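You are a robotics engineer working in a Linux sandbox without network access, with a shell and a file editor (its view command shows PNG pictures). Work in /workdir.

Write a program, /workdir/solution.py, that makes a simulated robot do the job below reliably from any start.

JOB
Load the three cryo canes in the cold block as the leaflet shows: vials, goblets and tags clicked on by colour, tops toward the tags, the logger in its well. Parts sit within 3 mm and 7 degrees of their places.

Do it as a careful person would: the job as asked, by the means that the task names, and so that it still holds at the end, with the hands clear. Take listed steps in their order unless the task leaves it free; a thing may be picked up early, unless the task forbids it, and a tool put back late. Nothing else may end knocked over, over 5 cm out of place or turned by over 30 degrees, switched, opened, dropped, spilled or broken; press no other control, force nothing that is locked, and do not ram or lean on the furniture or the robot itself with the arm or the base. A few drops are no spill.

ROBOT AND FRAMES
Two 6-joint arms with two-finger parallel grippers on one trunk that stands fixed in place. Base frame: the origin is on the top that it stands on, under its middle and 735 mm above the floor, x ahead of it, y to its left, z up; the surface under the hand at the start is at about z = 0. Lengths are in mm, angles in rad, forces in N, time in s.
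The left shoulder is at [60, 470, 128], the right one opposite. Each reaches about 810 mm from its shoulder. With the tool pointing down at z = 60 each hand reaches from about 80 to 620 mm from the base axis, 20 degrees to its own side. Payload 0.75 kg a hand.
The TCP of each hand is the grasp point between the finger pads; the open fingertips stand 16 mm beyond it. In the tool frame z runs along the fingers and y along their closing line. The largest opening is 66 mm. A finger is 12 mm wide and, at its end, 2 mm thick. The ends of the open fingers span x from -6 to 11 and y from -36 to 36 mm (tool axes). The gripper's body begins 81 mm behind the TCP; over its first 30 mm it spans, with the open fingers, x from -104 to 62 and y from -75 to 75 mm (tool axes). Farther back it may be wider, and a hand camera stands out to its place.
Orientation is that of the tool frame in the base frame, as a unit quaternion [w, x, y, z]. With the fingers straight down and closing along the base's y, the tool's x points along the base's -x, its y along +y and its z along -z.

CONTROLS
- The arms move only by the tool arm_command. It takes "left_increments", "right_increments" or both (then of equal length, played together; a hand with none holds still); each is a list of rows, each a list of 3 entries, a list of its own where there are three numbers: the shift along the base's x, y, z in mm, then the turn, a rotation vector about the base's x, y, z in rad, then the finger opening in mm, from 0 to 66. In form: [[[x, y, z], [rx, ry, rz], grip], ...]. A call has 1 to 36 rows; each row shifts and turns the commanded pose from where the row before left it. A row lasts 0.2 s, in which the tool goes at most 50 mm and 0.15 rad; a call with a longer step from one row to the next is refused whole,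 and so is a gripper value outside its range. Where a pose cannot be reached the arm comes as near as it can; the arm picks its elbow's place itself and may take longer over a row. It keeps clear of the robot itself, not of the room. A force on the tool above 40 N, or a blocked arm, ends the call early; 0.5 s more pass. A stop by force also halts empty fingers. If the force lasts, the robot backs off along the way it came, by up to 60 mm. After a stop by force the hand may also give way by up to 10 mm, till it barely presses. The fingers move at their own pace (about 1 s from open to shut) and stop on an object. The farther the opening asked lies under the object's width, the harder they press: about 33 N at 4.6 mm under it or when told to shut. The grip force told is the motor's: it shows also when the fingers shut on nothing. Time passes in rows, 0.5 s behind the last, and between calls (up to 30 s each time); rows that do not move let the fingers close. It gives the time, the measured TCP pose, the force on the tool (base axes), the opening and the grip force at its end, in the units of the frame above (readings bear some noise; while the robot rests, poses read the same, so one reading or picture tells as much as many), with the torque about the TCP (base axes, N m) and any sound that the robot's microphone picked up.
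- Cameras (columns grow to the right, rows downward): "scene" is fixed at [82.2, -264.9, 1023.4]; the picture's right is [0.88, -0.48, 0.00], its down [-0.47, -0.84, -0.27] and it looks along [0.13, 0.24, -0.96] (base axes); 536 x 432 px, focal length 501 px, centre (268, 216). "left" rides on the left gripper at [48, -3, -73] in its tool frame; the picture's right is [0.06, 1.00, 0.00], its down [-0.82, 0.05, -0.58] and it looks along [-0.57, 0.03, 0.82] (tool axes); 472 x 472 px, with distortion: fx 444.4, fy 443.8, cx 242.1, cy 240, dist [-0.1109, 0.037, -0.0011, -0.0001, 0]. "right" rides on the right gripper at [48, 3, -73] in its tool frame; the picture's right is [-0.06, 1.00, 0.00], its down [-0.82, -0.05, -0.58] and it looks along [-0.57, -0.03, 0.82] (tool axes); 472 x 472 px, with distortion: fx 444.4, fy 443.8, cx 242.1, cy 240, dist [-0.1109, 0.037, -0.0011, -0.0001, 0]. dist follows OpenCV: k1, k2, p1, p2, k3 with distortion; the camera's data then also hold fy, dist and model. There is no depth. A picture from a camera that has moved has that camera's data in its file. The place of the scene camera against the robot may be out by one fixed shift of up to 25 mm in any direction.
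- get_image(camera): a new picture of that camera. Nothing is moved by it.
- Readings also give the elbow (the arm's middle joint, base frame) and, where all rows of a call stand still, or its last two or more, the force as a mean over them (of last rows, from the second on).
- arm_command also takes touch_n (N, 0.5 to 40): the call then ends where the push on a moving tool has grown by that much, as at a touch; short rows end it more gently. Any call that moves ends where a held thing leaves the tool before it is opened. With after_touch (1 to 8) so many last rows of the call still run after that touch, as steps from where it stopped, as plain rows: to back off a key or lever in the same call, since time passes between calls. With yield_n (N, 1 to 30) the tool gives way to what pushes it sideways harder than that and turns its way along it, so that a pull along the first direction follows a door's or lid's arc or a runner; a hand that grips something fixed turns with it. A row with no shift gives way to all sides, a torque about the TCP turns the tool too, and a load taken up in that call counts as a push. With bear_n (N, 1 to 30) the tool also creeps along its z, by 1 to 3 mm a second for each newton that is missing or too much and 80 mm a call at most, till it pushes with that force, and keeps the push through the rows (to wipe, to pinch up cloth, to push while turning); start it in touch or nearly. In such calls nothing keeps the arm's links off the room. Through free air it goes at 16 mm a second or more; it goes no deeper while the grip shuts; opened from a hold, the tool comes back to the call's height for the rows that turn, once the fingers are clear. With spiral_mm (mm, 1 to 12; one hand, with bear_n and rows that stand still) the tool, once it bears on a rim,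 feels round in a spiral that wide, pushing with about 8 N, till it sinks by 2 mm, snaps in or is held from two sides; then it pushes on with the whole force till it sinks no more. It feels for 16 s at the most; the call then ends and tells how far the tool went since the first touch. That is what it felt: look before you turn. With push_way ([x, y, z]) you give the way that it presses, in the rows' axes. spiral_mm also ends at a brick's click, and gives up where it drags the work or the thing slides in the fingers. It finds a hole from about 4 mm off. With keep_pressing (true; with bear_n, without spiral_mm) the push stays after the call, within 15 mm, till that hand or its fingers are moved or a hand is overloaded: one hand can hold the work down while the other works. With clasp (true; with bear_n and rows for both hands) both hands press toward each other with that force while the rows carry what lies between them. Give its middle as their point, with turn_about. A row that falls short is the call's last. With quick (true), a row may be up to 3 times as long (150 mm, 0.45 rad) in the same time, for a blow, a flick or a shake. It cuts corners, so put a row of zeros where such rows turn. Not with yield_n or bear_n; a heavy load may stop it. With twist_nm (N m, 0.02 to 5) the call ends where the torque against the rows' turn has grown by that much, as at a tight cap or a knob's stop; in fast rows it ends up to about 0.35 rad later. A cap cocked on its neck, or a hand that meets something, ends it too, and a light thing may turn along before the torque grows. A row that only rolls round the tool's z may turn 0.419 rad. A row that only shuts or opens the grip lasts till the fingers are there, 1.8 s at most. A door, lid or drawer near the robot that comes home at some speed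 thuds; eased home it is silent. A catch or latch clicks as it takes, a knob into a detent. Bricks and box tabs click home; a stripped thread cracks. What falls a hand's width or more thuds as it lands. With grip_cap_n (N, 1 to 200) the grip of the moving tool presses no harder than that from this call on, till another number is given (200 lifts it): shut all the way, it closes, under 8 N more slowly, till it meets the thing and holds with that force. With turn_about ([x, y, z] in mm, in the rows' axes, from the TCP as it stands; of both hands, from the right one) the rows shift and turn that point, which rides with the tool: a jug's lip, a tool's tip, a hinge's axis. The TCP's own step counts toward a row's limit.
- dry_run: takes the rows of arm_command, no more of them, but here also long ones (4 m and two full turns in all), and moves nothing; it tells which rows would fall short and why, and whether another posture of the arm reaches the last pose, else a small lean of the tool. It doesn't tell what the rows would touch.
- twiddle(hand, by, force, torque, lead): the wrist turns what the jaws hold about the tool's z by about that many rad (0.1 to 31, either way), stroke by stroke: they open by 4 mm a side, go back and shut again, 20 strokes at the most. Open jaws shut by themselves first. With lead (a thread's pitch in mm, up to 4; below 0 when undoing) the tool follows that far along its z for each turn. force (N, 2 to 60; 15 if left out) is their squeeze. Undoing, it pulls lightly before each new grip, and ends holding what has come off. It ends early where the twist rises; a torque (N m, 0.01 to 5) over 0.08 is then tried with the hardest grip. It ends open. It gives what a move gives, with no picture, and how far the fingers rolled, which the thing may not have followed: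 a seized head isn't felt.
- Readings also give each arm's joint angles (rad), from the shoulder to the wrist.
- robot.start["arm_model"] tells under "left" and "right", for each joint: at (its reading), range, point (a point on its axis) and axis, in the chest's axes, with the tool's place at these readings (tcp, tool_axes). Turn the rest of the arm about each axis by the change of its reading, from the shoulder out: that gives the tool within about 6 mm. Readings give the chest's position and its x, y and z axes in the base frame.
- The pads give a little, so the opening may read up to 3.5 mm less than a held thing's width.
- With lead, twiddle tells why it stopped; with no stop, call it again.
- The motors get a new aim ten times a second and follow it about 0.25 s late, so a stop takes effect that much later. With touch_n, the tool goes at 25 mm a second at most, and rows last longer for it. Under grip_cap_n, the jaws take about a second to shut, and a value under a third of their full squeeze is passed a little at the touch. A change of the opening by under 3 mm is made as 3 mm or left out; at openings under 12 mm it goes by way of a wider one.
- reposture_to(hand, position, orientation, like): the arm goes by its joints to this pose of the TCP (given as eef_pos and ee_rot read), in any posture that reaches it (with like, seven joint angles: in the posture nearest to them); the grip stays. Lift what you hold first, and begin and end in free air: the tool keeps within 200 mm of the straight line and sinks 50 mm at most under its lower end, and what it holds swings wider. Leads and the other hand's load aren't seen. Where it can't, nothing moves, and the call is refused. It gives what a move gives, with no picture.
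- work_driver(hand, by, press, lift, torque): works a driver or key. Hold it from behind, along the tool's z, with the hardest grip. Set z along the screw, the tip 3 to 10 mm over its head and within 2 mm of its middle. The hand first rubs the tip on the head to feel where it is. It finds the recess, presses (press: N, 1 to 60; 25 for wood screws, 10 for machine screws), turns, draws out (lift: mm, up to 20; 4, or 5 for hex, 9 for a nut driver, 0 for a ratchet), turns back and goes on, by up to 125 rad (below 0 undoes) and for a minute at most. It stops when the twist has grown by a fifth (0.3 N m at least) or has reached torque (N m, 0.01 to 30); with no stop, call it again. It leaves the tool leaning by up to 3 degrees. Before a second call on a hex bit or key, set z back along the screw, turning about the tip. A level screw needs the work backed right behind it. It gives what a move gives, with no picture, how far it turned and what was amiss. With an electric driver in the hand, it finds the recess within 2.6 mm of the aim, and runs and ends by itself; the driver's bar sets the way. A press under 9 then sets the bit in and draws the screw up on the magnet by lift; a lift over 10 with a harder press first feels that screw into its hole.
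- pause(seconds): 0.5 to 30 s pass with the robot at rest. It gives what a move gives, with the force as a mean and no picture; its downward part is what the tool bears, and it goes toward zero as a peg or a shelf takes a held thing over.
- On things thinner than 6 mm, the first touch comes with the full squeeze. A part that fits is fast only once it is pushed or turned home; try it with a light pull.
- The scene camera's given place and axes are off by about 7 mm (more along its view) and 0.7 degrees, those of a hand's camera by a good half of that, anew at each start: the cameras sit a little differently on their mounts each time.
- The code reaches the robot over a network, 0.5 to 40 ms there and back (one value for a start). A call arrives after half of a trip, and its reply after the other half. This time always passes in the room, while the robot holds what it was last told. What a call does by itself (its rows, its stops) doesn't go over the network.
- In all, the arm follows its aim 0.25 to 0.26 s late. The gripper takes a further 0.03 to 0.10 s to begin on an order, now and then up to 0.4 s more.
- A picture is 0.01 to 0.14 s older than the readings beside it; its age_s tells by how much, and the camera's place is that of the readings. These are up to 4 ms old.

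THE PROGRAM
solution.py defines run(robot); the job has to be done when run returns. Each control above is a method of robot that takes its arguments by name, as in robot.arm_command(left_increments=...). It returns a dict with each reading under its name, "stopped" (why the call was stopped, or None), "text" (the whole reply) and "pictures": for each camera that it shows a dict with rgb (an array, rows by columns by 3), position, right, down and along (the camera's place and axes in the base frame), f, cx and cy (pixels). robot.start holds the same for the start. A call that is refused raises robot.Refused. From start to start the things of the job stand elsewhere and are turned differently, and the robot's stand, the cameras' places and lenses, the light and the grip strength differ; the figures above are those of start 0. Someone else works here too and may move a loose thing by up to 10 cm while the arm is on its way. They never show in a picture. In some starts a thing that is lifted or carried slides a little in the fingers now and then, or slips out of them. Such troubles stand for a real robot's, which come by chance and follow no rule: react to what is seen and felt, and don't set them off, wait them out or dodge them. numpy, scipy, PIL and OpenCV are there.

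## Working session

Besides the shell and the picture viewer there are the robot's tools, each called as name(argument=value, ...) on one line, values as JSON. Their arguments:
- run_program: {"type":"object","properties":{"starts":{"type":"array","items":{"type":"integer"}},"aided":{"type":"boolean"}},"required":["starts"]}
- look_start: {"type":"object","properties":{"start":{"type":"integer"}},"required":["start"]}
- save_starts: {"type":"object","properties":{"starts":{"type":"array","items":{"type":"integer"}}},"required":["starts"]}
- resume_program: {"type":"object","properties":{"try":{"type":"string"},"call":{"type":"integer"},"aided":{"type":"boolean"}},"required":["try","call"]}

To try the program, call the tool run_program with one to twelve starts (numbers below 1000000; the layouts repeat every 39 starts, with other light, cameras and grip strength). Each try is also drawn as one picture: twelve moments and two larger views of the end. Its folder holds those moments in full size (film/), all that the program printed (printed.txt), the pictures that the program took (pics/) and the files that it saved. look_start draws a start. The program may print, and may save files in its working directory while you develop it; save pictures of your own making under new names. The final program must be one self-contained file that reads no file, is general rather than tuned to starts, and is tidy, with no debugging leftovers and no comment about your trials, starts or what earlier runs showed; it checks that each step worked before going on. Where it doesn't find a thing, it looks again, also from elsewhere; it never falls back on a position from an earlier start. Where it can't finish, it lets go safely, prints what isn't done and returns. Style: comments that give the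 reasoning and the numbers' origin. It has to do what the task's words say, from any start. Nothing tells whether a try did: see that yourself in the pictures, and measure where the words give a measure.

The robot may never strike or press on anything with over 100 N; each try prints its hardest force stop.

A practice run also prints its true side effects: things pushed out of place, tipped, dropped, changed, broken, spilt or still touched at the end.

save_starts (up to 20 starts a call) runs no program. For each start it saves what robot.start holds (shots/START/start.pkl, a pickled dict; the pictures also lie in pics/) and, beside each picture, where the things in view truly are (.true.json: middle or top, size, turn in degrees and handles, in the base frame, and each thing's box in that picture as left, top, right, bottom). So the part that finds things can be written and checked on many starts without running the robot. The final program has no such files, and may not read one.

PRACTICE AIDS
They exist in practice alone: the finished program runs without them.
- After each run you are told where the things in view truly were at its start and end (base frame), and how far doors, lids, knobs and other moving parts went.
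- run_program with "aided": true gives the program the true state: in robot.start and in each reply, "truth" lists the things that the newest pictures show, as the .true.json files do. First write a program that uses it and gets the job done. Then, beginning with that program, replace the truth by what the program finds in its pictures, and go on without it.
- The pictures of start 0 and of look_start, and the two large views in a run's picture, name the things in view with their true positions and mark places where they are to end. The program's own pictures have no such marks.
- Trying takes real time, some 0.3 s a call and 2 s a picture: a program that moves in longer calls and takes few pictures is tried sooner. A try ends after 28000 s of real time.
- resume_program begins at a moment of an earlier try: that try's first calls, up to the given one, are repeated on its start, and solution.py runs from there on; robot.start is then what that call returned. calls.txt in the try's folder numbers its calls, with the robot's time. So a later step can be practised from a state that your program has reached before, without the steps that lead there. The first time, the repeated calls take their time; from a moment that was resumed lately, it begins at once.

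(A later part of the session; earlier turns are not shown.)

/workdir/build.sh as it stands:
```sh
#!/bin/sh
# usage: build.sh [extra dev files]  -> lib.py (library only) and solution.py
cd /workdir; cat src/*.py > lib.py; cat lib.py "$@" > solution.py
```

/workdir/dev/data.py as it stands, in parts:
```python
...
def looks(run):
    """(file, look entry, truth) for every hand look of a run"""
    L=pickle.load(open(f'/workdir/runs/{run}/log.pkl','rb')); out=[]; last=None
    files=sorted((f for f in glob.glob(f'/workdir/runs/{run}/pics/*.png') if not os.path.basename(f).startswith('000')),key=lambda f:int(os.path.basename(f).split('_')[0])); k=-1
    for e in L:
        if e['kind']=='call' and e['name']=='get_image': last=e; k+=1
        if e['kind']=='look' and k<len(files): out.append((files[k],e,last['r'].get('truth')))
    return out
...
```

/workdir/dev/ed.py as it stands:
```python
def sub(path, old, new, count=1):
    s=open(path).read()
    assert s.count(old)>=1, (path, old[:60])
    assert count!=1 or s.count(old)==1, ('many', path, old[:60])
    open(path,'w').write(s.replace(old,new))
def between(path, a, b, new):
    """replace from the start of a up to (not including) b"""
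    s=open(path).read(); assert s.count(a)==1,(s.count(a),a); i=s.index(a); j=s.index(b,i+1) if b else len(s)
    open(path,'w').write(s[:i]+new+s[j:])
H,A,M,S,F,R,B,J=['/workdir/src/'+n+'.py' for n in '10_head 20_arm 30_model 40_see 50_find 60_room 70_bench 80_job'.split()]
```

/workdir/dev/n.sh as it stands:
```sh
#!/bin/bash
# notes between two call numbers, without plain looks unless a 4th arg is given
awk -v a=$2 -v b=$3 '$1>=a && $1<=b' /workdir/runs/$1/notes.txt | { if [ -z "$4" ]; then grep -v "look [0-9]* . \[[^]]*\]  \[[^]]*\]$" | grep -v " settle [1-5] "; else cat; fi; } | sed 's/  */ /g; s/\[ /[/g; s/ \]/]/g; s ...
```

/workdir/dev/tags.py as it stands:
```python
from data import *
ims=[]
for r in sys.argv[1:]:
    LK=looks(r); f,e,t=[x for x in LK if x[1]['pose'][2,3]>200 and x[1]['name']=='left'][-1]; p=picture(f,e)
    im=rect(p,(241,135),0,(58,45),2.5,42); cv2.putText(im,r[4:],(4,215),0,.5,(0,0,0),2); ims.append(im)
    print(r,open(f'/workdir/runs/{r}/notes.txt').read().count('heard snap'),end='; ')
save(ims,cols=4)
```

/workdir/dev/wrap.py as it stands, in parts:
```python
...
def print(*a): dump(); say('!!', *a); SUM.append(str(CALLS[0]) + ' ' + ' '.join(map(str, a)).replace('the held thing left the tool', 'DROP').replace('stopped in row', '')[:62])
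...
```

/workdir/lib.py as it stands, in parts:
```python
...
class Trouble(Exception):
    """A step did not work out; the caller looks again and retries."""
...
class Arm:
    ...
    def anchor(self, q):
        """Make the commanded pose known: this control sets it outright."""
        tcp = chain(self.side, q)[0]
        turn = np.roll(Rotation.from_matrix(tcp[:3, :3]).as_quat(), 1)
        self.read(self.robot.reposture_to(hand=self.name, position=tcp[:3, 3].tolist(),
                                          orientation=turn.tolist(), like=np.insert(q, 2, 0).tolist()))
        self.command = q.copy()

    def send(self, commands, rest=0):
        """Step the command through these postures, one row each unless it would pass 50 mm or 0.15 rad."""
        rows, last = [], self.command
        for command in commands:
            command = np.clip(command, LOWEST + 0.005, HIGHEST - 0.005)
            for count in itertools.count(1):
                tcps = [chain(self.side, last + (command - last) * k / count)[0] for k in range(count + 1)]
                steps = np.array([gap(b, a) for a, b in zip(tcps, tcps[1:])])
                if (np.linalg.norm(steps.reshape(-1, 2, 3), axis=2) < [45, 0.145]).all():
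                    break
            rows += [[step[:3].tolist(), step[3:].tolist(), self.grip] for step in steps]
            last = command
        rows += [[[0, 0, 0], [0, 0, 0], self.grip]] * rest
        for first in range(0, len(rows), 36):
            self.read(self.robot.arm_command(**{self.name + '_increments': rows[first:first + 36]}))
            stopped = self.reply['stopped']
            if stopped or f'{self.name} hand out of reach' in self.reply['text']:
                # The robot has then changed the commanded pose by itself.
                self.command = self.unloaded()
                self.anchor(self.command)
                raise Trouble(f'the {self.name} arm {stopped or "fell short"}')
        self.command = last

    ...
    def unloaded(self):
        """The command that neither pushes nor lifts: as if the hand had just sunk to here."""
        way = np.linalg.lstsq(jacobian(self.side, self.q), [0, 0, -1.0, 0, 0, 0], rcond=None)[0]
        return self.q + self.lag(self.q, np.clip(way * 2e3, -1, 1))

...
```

View /workdir/v/a.png

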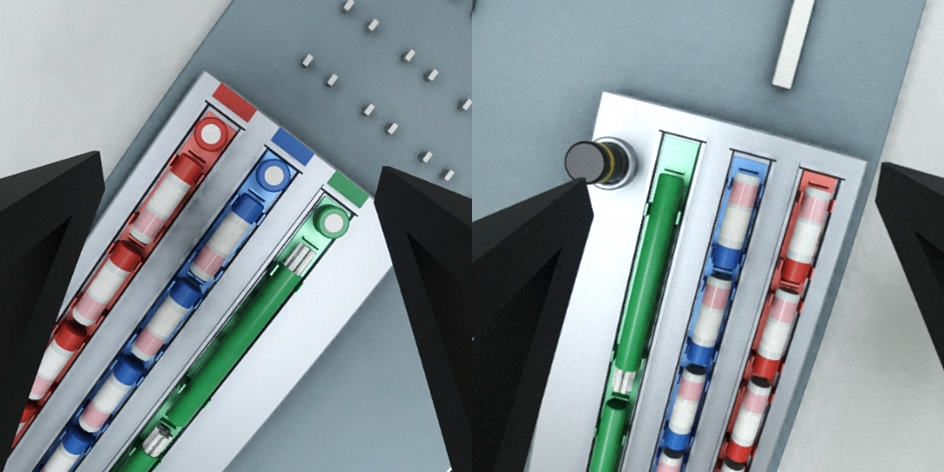

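```bash
cd /workdir/dev; export OMP_NUM_THREADS=1 OPENBLAS_NUM_THREADS=1; python - <<'E'
from data import *
L=pickle.load(open('/workdir/runs/028_start339/log.pkl','rb'))
for e in L:
    if e['kind']=='sent' and 292<=e['n']<=304: print(e['n'], np.round(e['q'],3), np.round(1000*(e['command']-e['q'])))
    if e['kind']=='call' and e['n'] in (300,301): print(e['name'],[l for l in e['r']['text'].split('\n') if 'reach' in l or 'left_joint' in l])
E
python tags.py $(ls ../runs | grep ^028); grep "==" ../runs/028_start339/notes.txt | sed 's/  */ /g' | cut -c1-150 | sed -n 4,20p
```

```text
292 [ 0.83  0.39  1.72 -0.35  0.79  1.06] [ -0. -33.  -9.  -7.  -4.   3.]
293 [ 0.84  0.33  1.66 -0.31  0.9   1.  ] [ -5. -31. -11.  -3.  -4.   2.]
294 [ 1.01  0.92  0.61 -0.07  1.22  0.27] [  2. -13.  -1.   1. -13.  -4.]
296 [ 1.02  0.94  0.74 -0.07  1.06  0.27] [ -2. -21.  25.  -2. -16.   4.]
297 [ 1.02  0.94  0.76 -0.07  1.04  0.28] [ -4. -50.  20.  -0. -17.  -1.]
298 [ 1.02  0.94  0.78 -0.07  1.04  0.28] [-4. 10. 13.  6. 14. -6.]
reposture_to ['left_joint angles: [1.018, 0.934, 0.0, 0.785, -0.075, 1.033, 0.284]']
arm_command ['left_joint angles: [1.018, 0.934, 0.0, 0.785, -0.075, 1.033, 0.284]']
301 [ 1.02  0.93  0.78 -0.07  1.03  0.28] [ -0. -11.   4.  -0. -10.   0.]
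302 [ 1.02  0.93  0.79 -0.08  1.02  0.28] [-6. -7. -5.  2.  4.  0.]
303 [ 1.02  0.91  0.77 -0.07  1.05  0.28] [ -1. -38. -19.  -1.   0.  -1.]
304 [ 1.02  0.89  0.68 -0.07  1.16  0.26] [ -1. -37. -25.  -1.   9.   1.]
028_start312 15; 028_start313 15; 028_start314 15; 028_start315 15; 028_start316 15; 028_start318 15; 028_start321 15; 028_start322 15; 028_start326 15; 028_start334 15; 028_start339 15; 028_start340 15; 105 == red vial no. 1 [205. 118.] right from [230. 235. 14.] cost 0.3 direct [2.8 0. 0. ] 26 lean [1, 0] t 152 2.5
135 == red vial no. 2 [206. 65.] right from [314. 235. 14.] cost 0.6 direct [2.8 0. 0. ] 26 lean [1, 0] t 192 0.3
163 == red vial no. 3 [206. 12.] left from [372. 350. 14.] cost 10.6 RELAY [420. 120. 14.] [-2.6 0. 4.9] 26 lean [22, 23] t 227 54.0
188 == red vial no. 3 [206. 12.] right from [419. 119. 14.] cost 0.5 direct [2.8 0. 0. ] 26 lean [0, 0] t 295 0.2
220 == red vial no. 4 [205. -41.] right from [274. 397. 14.] cost 16.8 direct [-1. 0. -0.7] 26 lean [37, 38] t 338 55.5
277 == red vial no. 5 [205. -94.] left from [429. 350. 14.] cost 10.5 RELAY [420. 120. 14.] [-2.6 0. 4.9] 26 lean [22, 23] t 432 37.9
306 == red vial no. 5 [205. -94.] right from [419. 119. 14.] cost 0.5 direct [2.8 0. 0. ] 26 lean [0, 0] t 507 0.1
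341 == blue vial no. 1 [241. 117.] right from [272. 235. 14.] cost 0.1 direct [2.8 0. 0. ] 26 lean [0, 0] t 550 0.3
372 == blue vial no. 2 [241. 64.] right from [356. 235. 14.] cost 1.2 direct [ 2.8 0. -0.4] 26 lean [7, 8] t 584 0.6
407 == blue vial no. 3 [240. 11.] right from [314. 315. 14.] cost 7.4 direct [1.2 0. 0.3] 26 lean [19, 15] t 632 24.1
441 == blue vial no. 4 [240. -42.] right from [149. 353. 7.] cost 8.1 direct [1.2 0. 0. ] 19 lean [24, 0] t 699 23.3
511 == blue vial no. 5 [241. -95.] right from [438. 260. 14.] cost 8.7 direct [1.2 0. 0. ] 19 lean [24, 0] t 787 32.9
547 == green goblet no. 1 [276. 79.] right from [ 218. -346. 14.] cost 0.7 direct [2.8 0. 0. ] 26 lean [0, 0] t 868 0.3
585 == green goblet no. 2 [277. -49.] right from [ 426. -338. 14.] cost 0.7 direct [ 2.8 0. -6. ] 26 lean [0, 0] t 918 0.3
620 == red tag [205. 156.] right from [365. 115. 15.] cost 0.0 direct [ 0. 0. -2.8] 29 lean [0, 0] t 962 0.0
651 == blue tag [241. 155.] right from [353. 146. 15.] cost 0.0 direct [ 0. 0. -2.8] 29 lean [0, 0] t 995 0.0
680 == green tag [277. 155.] right from [443. 178. 15.] cost 0.9 direct [ 0.4 0. -2.8] 29 lean [8, 7] t 1026 0.2
```

View /workdir/v/a.png

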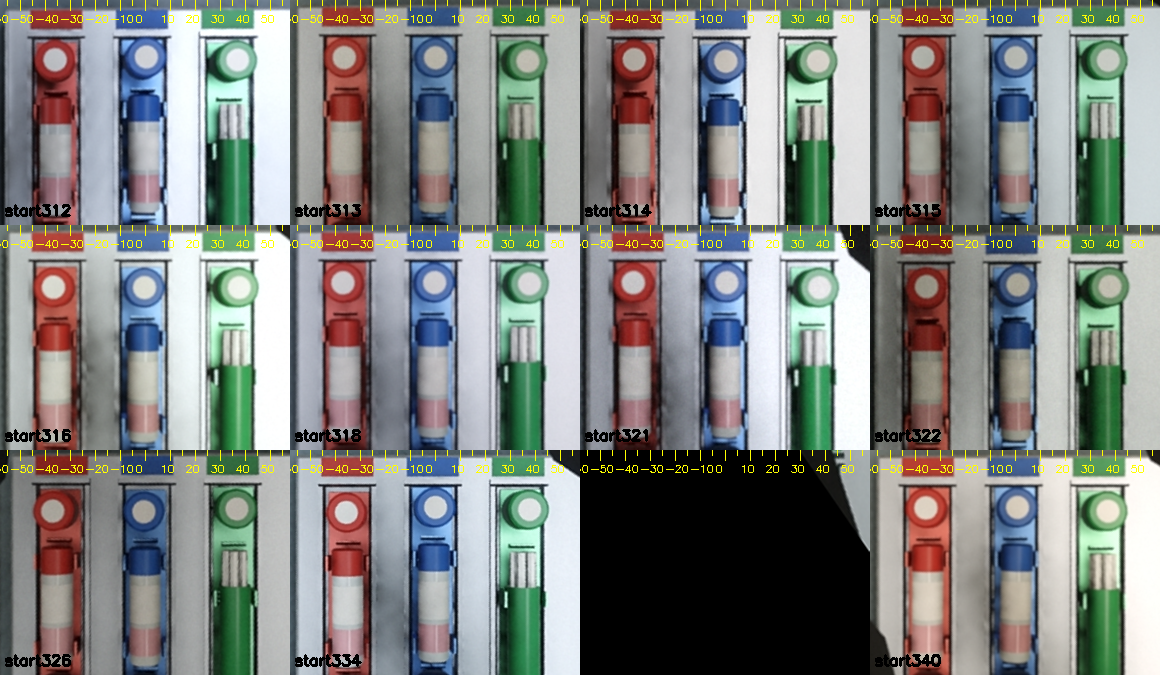

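```bash
cd /workdir/dev; export OMP_NUM_THREADS=1 OPENBLAS_NUM_THREADS=1; sed -i "s/f,e,t=\[x for x in LK if x\[1\]\['pose'\]\[2,3\]>200 and x\[1\]\['name'\]=='left'\]\[-1\]/f,e,t=LK[-2]/" tags.py; python - <<'E'
from data import *
L=pickle.load(open('/workdir/runs/028_start339/log.pkl','rb'))
for e in L:
    if e['kind']=='call' and e['n'] in (298,299): print(e['name'],e['args'],[l for l in e['r']['text'].split('\n') if 'reach' in l or 'left_joint' in l or 'left_eef' in l])
print([(x['name'],np.round(x['centre']).tolist()) for x in looks('028_start339')[-2][2] if 'tag' in x['name']])
import glob
for d in sorted(glob.glob('/workdir/runs/02*/log.pkl')):
    for e in pickle.load(open(d,'rb')):
        if e['kind']=='call' and e['name']=='arm_command' and 'hand out of reach' in e['r']['text']: print(d[14:26],e['n'],[l[:200] for l in e['r']['text'].split('\n') if 'reach' in l])
E
grep -n -i chock ../src/30_model.py; grep -n -i -A6 "def kit" ../src/30_model.py | head -40
```

```text
arm_command {'left_increments': [[[-4.982254153091674, 7.0149211737827954, -33.20933313334032], [0.05749983874471565, 0.04012631177825909, 0.0018657012417911973], 0.0], [[-1.8187472076950826, 2.1903383746564344, -6.494864132553744], [0.013087327338717454, 0.010922766253318379, 0.0007473674338794013], 0.0], [[0, 0, 0], [0, 0, 0], 0.0], [[0, 0, 0], [0, 0, 0], 0.0], [[0, 0, 0], [0, 0, 0], 0.0]]} ['left_eef_pos: [412.1, -75.8, 30.3]', 'left_joint angles: [1.018, 0.935, 0.0, 0.78, -0.073, 1.038, 0.283]']
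arm_command {'left_increments': [[[0, 0, 0], [0, 0, 0], 25.77474212388188]]} ['left_eef_pos: [412.0, -75.3, 30.3]', 'left_joint angles: [1.018, 0.935, 0.0, 0.78, -0.073, 1.04, 0.283]', "left hand out of reach, approached as far as the arm can: row 1 (row 1: the arm can't take that pose from this posture; short by 0.0 mm and 0.07 rad)"]
[]
021_start20/ 215 ['left hand out of reach, approached as far as the arm can: row 1 (row 1: the arm is stretched; short by 0.0 mm and 0.052 rad)']
021_start25/ 264 ["left hand out of reach, approached as far as the arm can: row 1 (row 1: the arm can't take that pose from this posture; short by 0.0 mm and 0.052 rad)"]
021_start63/ 6838 ["left hand out of reach, approached as far as the arm can: row 17 (row 17: the arm would meet the robot's body; short by 1.0 mm and 0.07 rad)"]
021_start63/ 9008 ['left hand out of reach, approached as far as the arm can: row 2 (row 2: joint 5 at its end (1 is at the shoulder); short by 10.0 mm and 0.017 rad)']
023_start108 438 ["left hand out of reach, approached as far as the arm can: row 1 (row 1: the arm can't take that pose from this posture; short by 0.0 mm and 0.07 rad)"]
025_start112 426 ["left hand out of reach, approached as far as the arm can: row 1 (row 1: the arm can't take that pose from this posture; short by 0.0 mm and 0.052 rad)"]
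028_start339 299 ["left hand out of reach, approached as far as the arm can: row 1 (row 1: the arm can't take that pose from this posture; short by 0.0 mm and 0.07 rad)"]
142:# The mat, the block, the rails and the chocks are one rigid kit; find_kit() tells where it stands.
172:    # Chocks for ten vials and two goblets.
174:        chock = (MAT_TOP, MAT_TOP + 6.7)
176:            boxes.append(box('white', (x + b * 7, x + b * 9.7), (y + a * 15.1, y + a * 20.9), chock))
178:            boxes.append(box('white', (x + a * 37.1, x + a * 42.9), (-315 + b * 7, -315 + b * 9.7), chock))
158:def kit_shape():
159-    # The mat's and the block's edges are rounded, so they show a millimetre inside their sizes.
160-    boxes = [box('mat', (170.8, 479), (-359.3, 398.7), (0, MAT_TOP)),
161-             box('steel', (183.9, 322.1), (-139, 179), (MAT_TOP, BLOCK_TOP))]
162-    for colour, x in LANES.items():
163-        rim = (BLOCK_TOP - 0.01, BLOCK_TOP + 2.8)
164-        for s in (-1, 1):
```

```bash
cd /workdir/dev; export OMP_NUM_THREADS=1 OPENBLAS_NUM_THREADS=1; sed -n 140,180p ../src/30_model.py | grep -v "^$" | tail -32; python - <<'E'
from data import *
for run,n in (('021_start20',215),('021_start25',264),('023_start108',438),('025_start112',426)):
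    L=pickle.load(open(f'/workdir/runs/{run}/log.pkl','rb')); print(run)
    for e in L:
        if e['kind']=='sent' and n-4<=e['n']<=n+2: print('  ',e['n'], np.round(e['q'],2), np.round(1000*(e['command']-e['q'])))
        if e['kind']=='call' and e['n']==n: r=e['args']['left_increments']; print('  ',len(r),np.round(r[0][0],1),r[0][2],e['r']['left_contact_force'])
E
```

```text
RACK = {'red': -225.0, 'blue': -265.0, 'green': -185.0}  # y at which the canes come, on two rails
RACK_X, RAIL_TOP = 325.0, 16.0
# A cane's frame: x toward its stud, z up from its underside.
STRIP, STUD_X, STUD_TOP = 1.5, 136.0, 9.5
VIAL_SEATS = (98.0, 45.0, -8.0, -61.0, -114.0)
GOBLET_SEATS = (60.0, -68.0)
VIAL_PRONGS, GOBLET_PRONGS, PRONG_TOP = 17.5, 40.0, 11.5
TUBE_RADIUS = 6.3
GOBLET_TUBE = (-58.8, 45.7)  # the ends of a goblet's green tube; the straws stand out beyond it
def kit_shape():
    # The mat's and the block's edges are rounded, so they show a millimetre inside their sizes.
    boxes = [box('mat', (170.8, 479), (-359.3, 398.7), (0, MAT_TOP)),
             box('steel', (183.9, 322.1), (-139, 179), (MAT_TOP, BLOCK_TOP))]
    for colour, x in LANES.items():
        rim = (BLOCK_TOP - 0.01, BLOCK_TOP + 2.8)
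        for s in (-1, 1):
            end = LANE_Y + s * 145.9
            boxes += [box('steel', (x + s * 8.9, x + s * 12.25), (LANE_Y - 147.3, LANE_Y + 147.3), rim,
                          top_xs=(x + s * 10.35, x + s * 12.25)),
                      box('steel', (x - 12.25, x + 12.25), (end, end + s * 3.3), rim,
                          top_ys=(end + s * 1.4, end + s * 3.3))]
        boxes.append(box(colour, (x - 11, x + 11), (170.7, 178.7), (BLOCK_TOP, BLOCK_TOP + 0.5)))
    boxes += [box('white', (x - 4.9, x + 4.9), (-284.7, -165.3), (MAT_TOP, RAIL_TOP)) for x in (235, 415)]
    # Chocks for ten vials and two goblets.
    for a, b in itertools.product((-1, 1), repeat=2):
        chock = (MAT_TOP, MAT_TOP + 6.7)
        for x, y in itertools.product(range(230, 399, 42), (235, 315)):
            boxes.append(box('white', (x + b * 7, x + b * 9.7), (y + a * 15.1, y + a * 20.9), chock))
        for x in (257, 397):
            boxes.append(box('white', (x + a * 37.1, x + a * 42.9), (-315 + b * 7, -315 + b * 9.7), chock))
    top = BLOCK_TOP + 11.5
    return Shape(boxes, [rod('steel', 12.7, BLOCK_TOP, top, *WELL), rod('hole', 10, top - 0.1, top + 0.01, *WELL)])
021_start20
   211 [ 1.33  0.9   0.75  0.06  1.2  -0.26] [  3. -45.   5.   1. -13.   2.]
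   212 [ 1.33  0.9   0.75  0.06  1.19 -0.26] [ 3.  6.  9. -6. 12.  5.]
   213 [ 1.33  0.9   0.75  0.05  1.19 -0.26] [ 2. 26. 21. -6. 22.  2.]
   214 [ 1.33  0.9   0.75  0.05  1.19 -0.26] [ 1.  7.  9.  0. 10.  2.]
   1 [0 0 0] 25.77474212388188 [2.0, -6.6, 0.9]
   217 [ 1.33  0.9   0.77  0.05  1.18 -0.26] [ 1. -6. -7. -1. -0.  1.]
021_start25
   260 [ 1.3   0.83  0.8   0.06  1.39 -0.27] [  1. -15. -11.  -2.   5.   4.]
   261 [ 1.3   0.83  0.86  0.06  1.33 -0.27] [ -4. -43.  10.   8. -19.  -3.]
   262 [ 1.3   0.83  0.86  0.06  1.34 -0.27] [-5.  9. 13. -4.  0. -3.]
   263 [ 1.3   0.83  0.86  0.06  1.34 -0.27] [-5.  9. 13. -2.  0. -3.]
   1 [0 0 0] 25.77474212388188 [-0.9, 1.9, -0.9]
   266 [ 1.29  0.83  0.87  0.05  1.33 -0.28] [ 2. -5. -2. -2. -3.  2.]
023_start108
   435 [1.25 0.87 0.79 0.05 1.35 2.78] [ -2. -17. -42.   3.  22.   5.]
   436 [1.25 0.87 0.8  0.04 1.34 2.78] [ -3.  16. -20.  -5.  39.   5.]
   437 [1.25 0.87 0.8  0.04 1.34 2.78] [ -3.  16. -20.  -5.  39.   5.]
   1 [0 0 0] 25.77474212388188 [-3.9, 13.1, -1.3]
   440 [1.25 0.87 0.79 0.04 1.35 2.78] [-1. -4. -7.  1. -1. -0.]
025_start112
   422 [0.86 0.79 1.16 1.2  1.08 1.39] [-2. -6. -5.  7.  2.  4.]
   424 [0.86 0.81 1.17 1.22 1.06 1.35] [-2. -3. -7. -0.  3. -4.]
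   425 [0.86 0.8  1.18 1.22 1.05 1.35] [ -4.   8.   5. -35.  -0.   3.]
   1 [0 0 0] 31.0 [-3.3, 2.7, 0.2]
   428 [0.86 0.8  1.2  1.23 1.04 1.34] [  0. -11.  -6.   2.  -3.   5.]
```

```bash
cd /workdir; export OMP_NUM_THREADS=1 OPENBLAS_NUM_THREADS=1; PYTHONPATH=dev python - <<'E'
from ed import *
sub(A,'''                self.command = self.unloaded()
                self.anchor(self.command)
                raise Trouble(f'the {self.name} arm {stopped or "fell short"}')
''','''                last = self.command = self.unloaded()
                self.anchor(last)
                if stopped or commands:
                    raise Trouble(f'the {self.name} arm {stopped or "fell short"}')
''')
E
./build.sh dev/wrap.py; W=200 dev/n.sh 028_start318 655 680 all | cut -c1-200
```

```text
655 heard snap
655 press 34.0 calls 2 F [1.5 0.6 24.7] clicked moved [-0.3 -0. -1.3] at [277.1 -48.6 36.6]
661 look 97 r [276. -45. 65.] [-0.1 -0.1 0.2]
661 sighting green goblet [0.1 0.6 0.4 0.3 0. 0.2]
661 sighting green cane [0.4 0.2 -0.2 0. -0.3 -0.]
661 == red tag [204. 154.] left from [365. 115. 15.] cost 0.3 direct [0. 0. -2.8] 29 lean [0, 0] t 665 0.0
666 look 98 l [349. 124. 64.] [0.4 0.1 0.3] +red tag[372. 48. 15.] -red tag[365. 115. 15.]
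666 !! red tag: it is no longer where it was
668 == red tag [204. 154.] left from [372. 48. 15.] cost 0.0 direct [0. 0. -2.8] 29 lean [1, 0] t 677 0.0
670 look 99 l [360. 65. 65.] [0.1 -0.1 0.2] +red tag[374. 16. 15.] -red tag[372. 48. 15.]
670 !! red tag: it is no longer where it was
672 == red tag [204. 154.] left from [374. 16. 15.] cost 0.0 direct [0. 0. -2.8] 29 lean [1, 0] t 681 0.0
674 look 100 l [362. 32. 64.] [-0.2 -0. -0.1]
676 look 101 l [368. 35. 66.] [0.1 0.3 0.5]
680 look 102 l [373. 16. 26.] UNLOCATED [-0.1 -0. -0.1]
```

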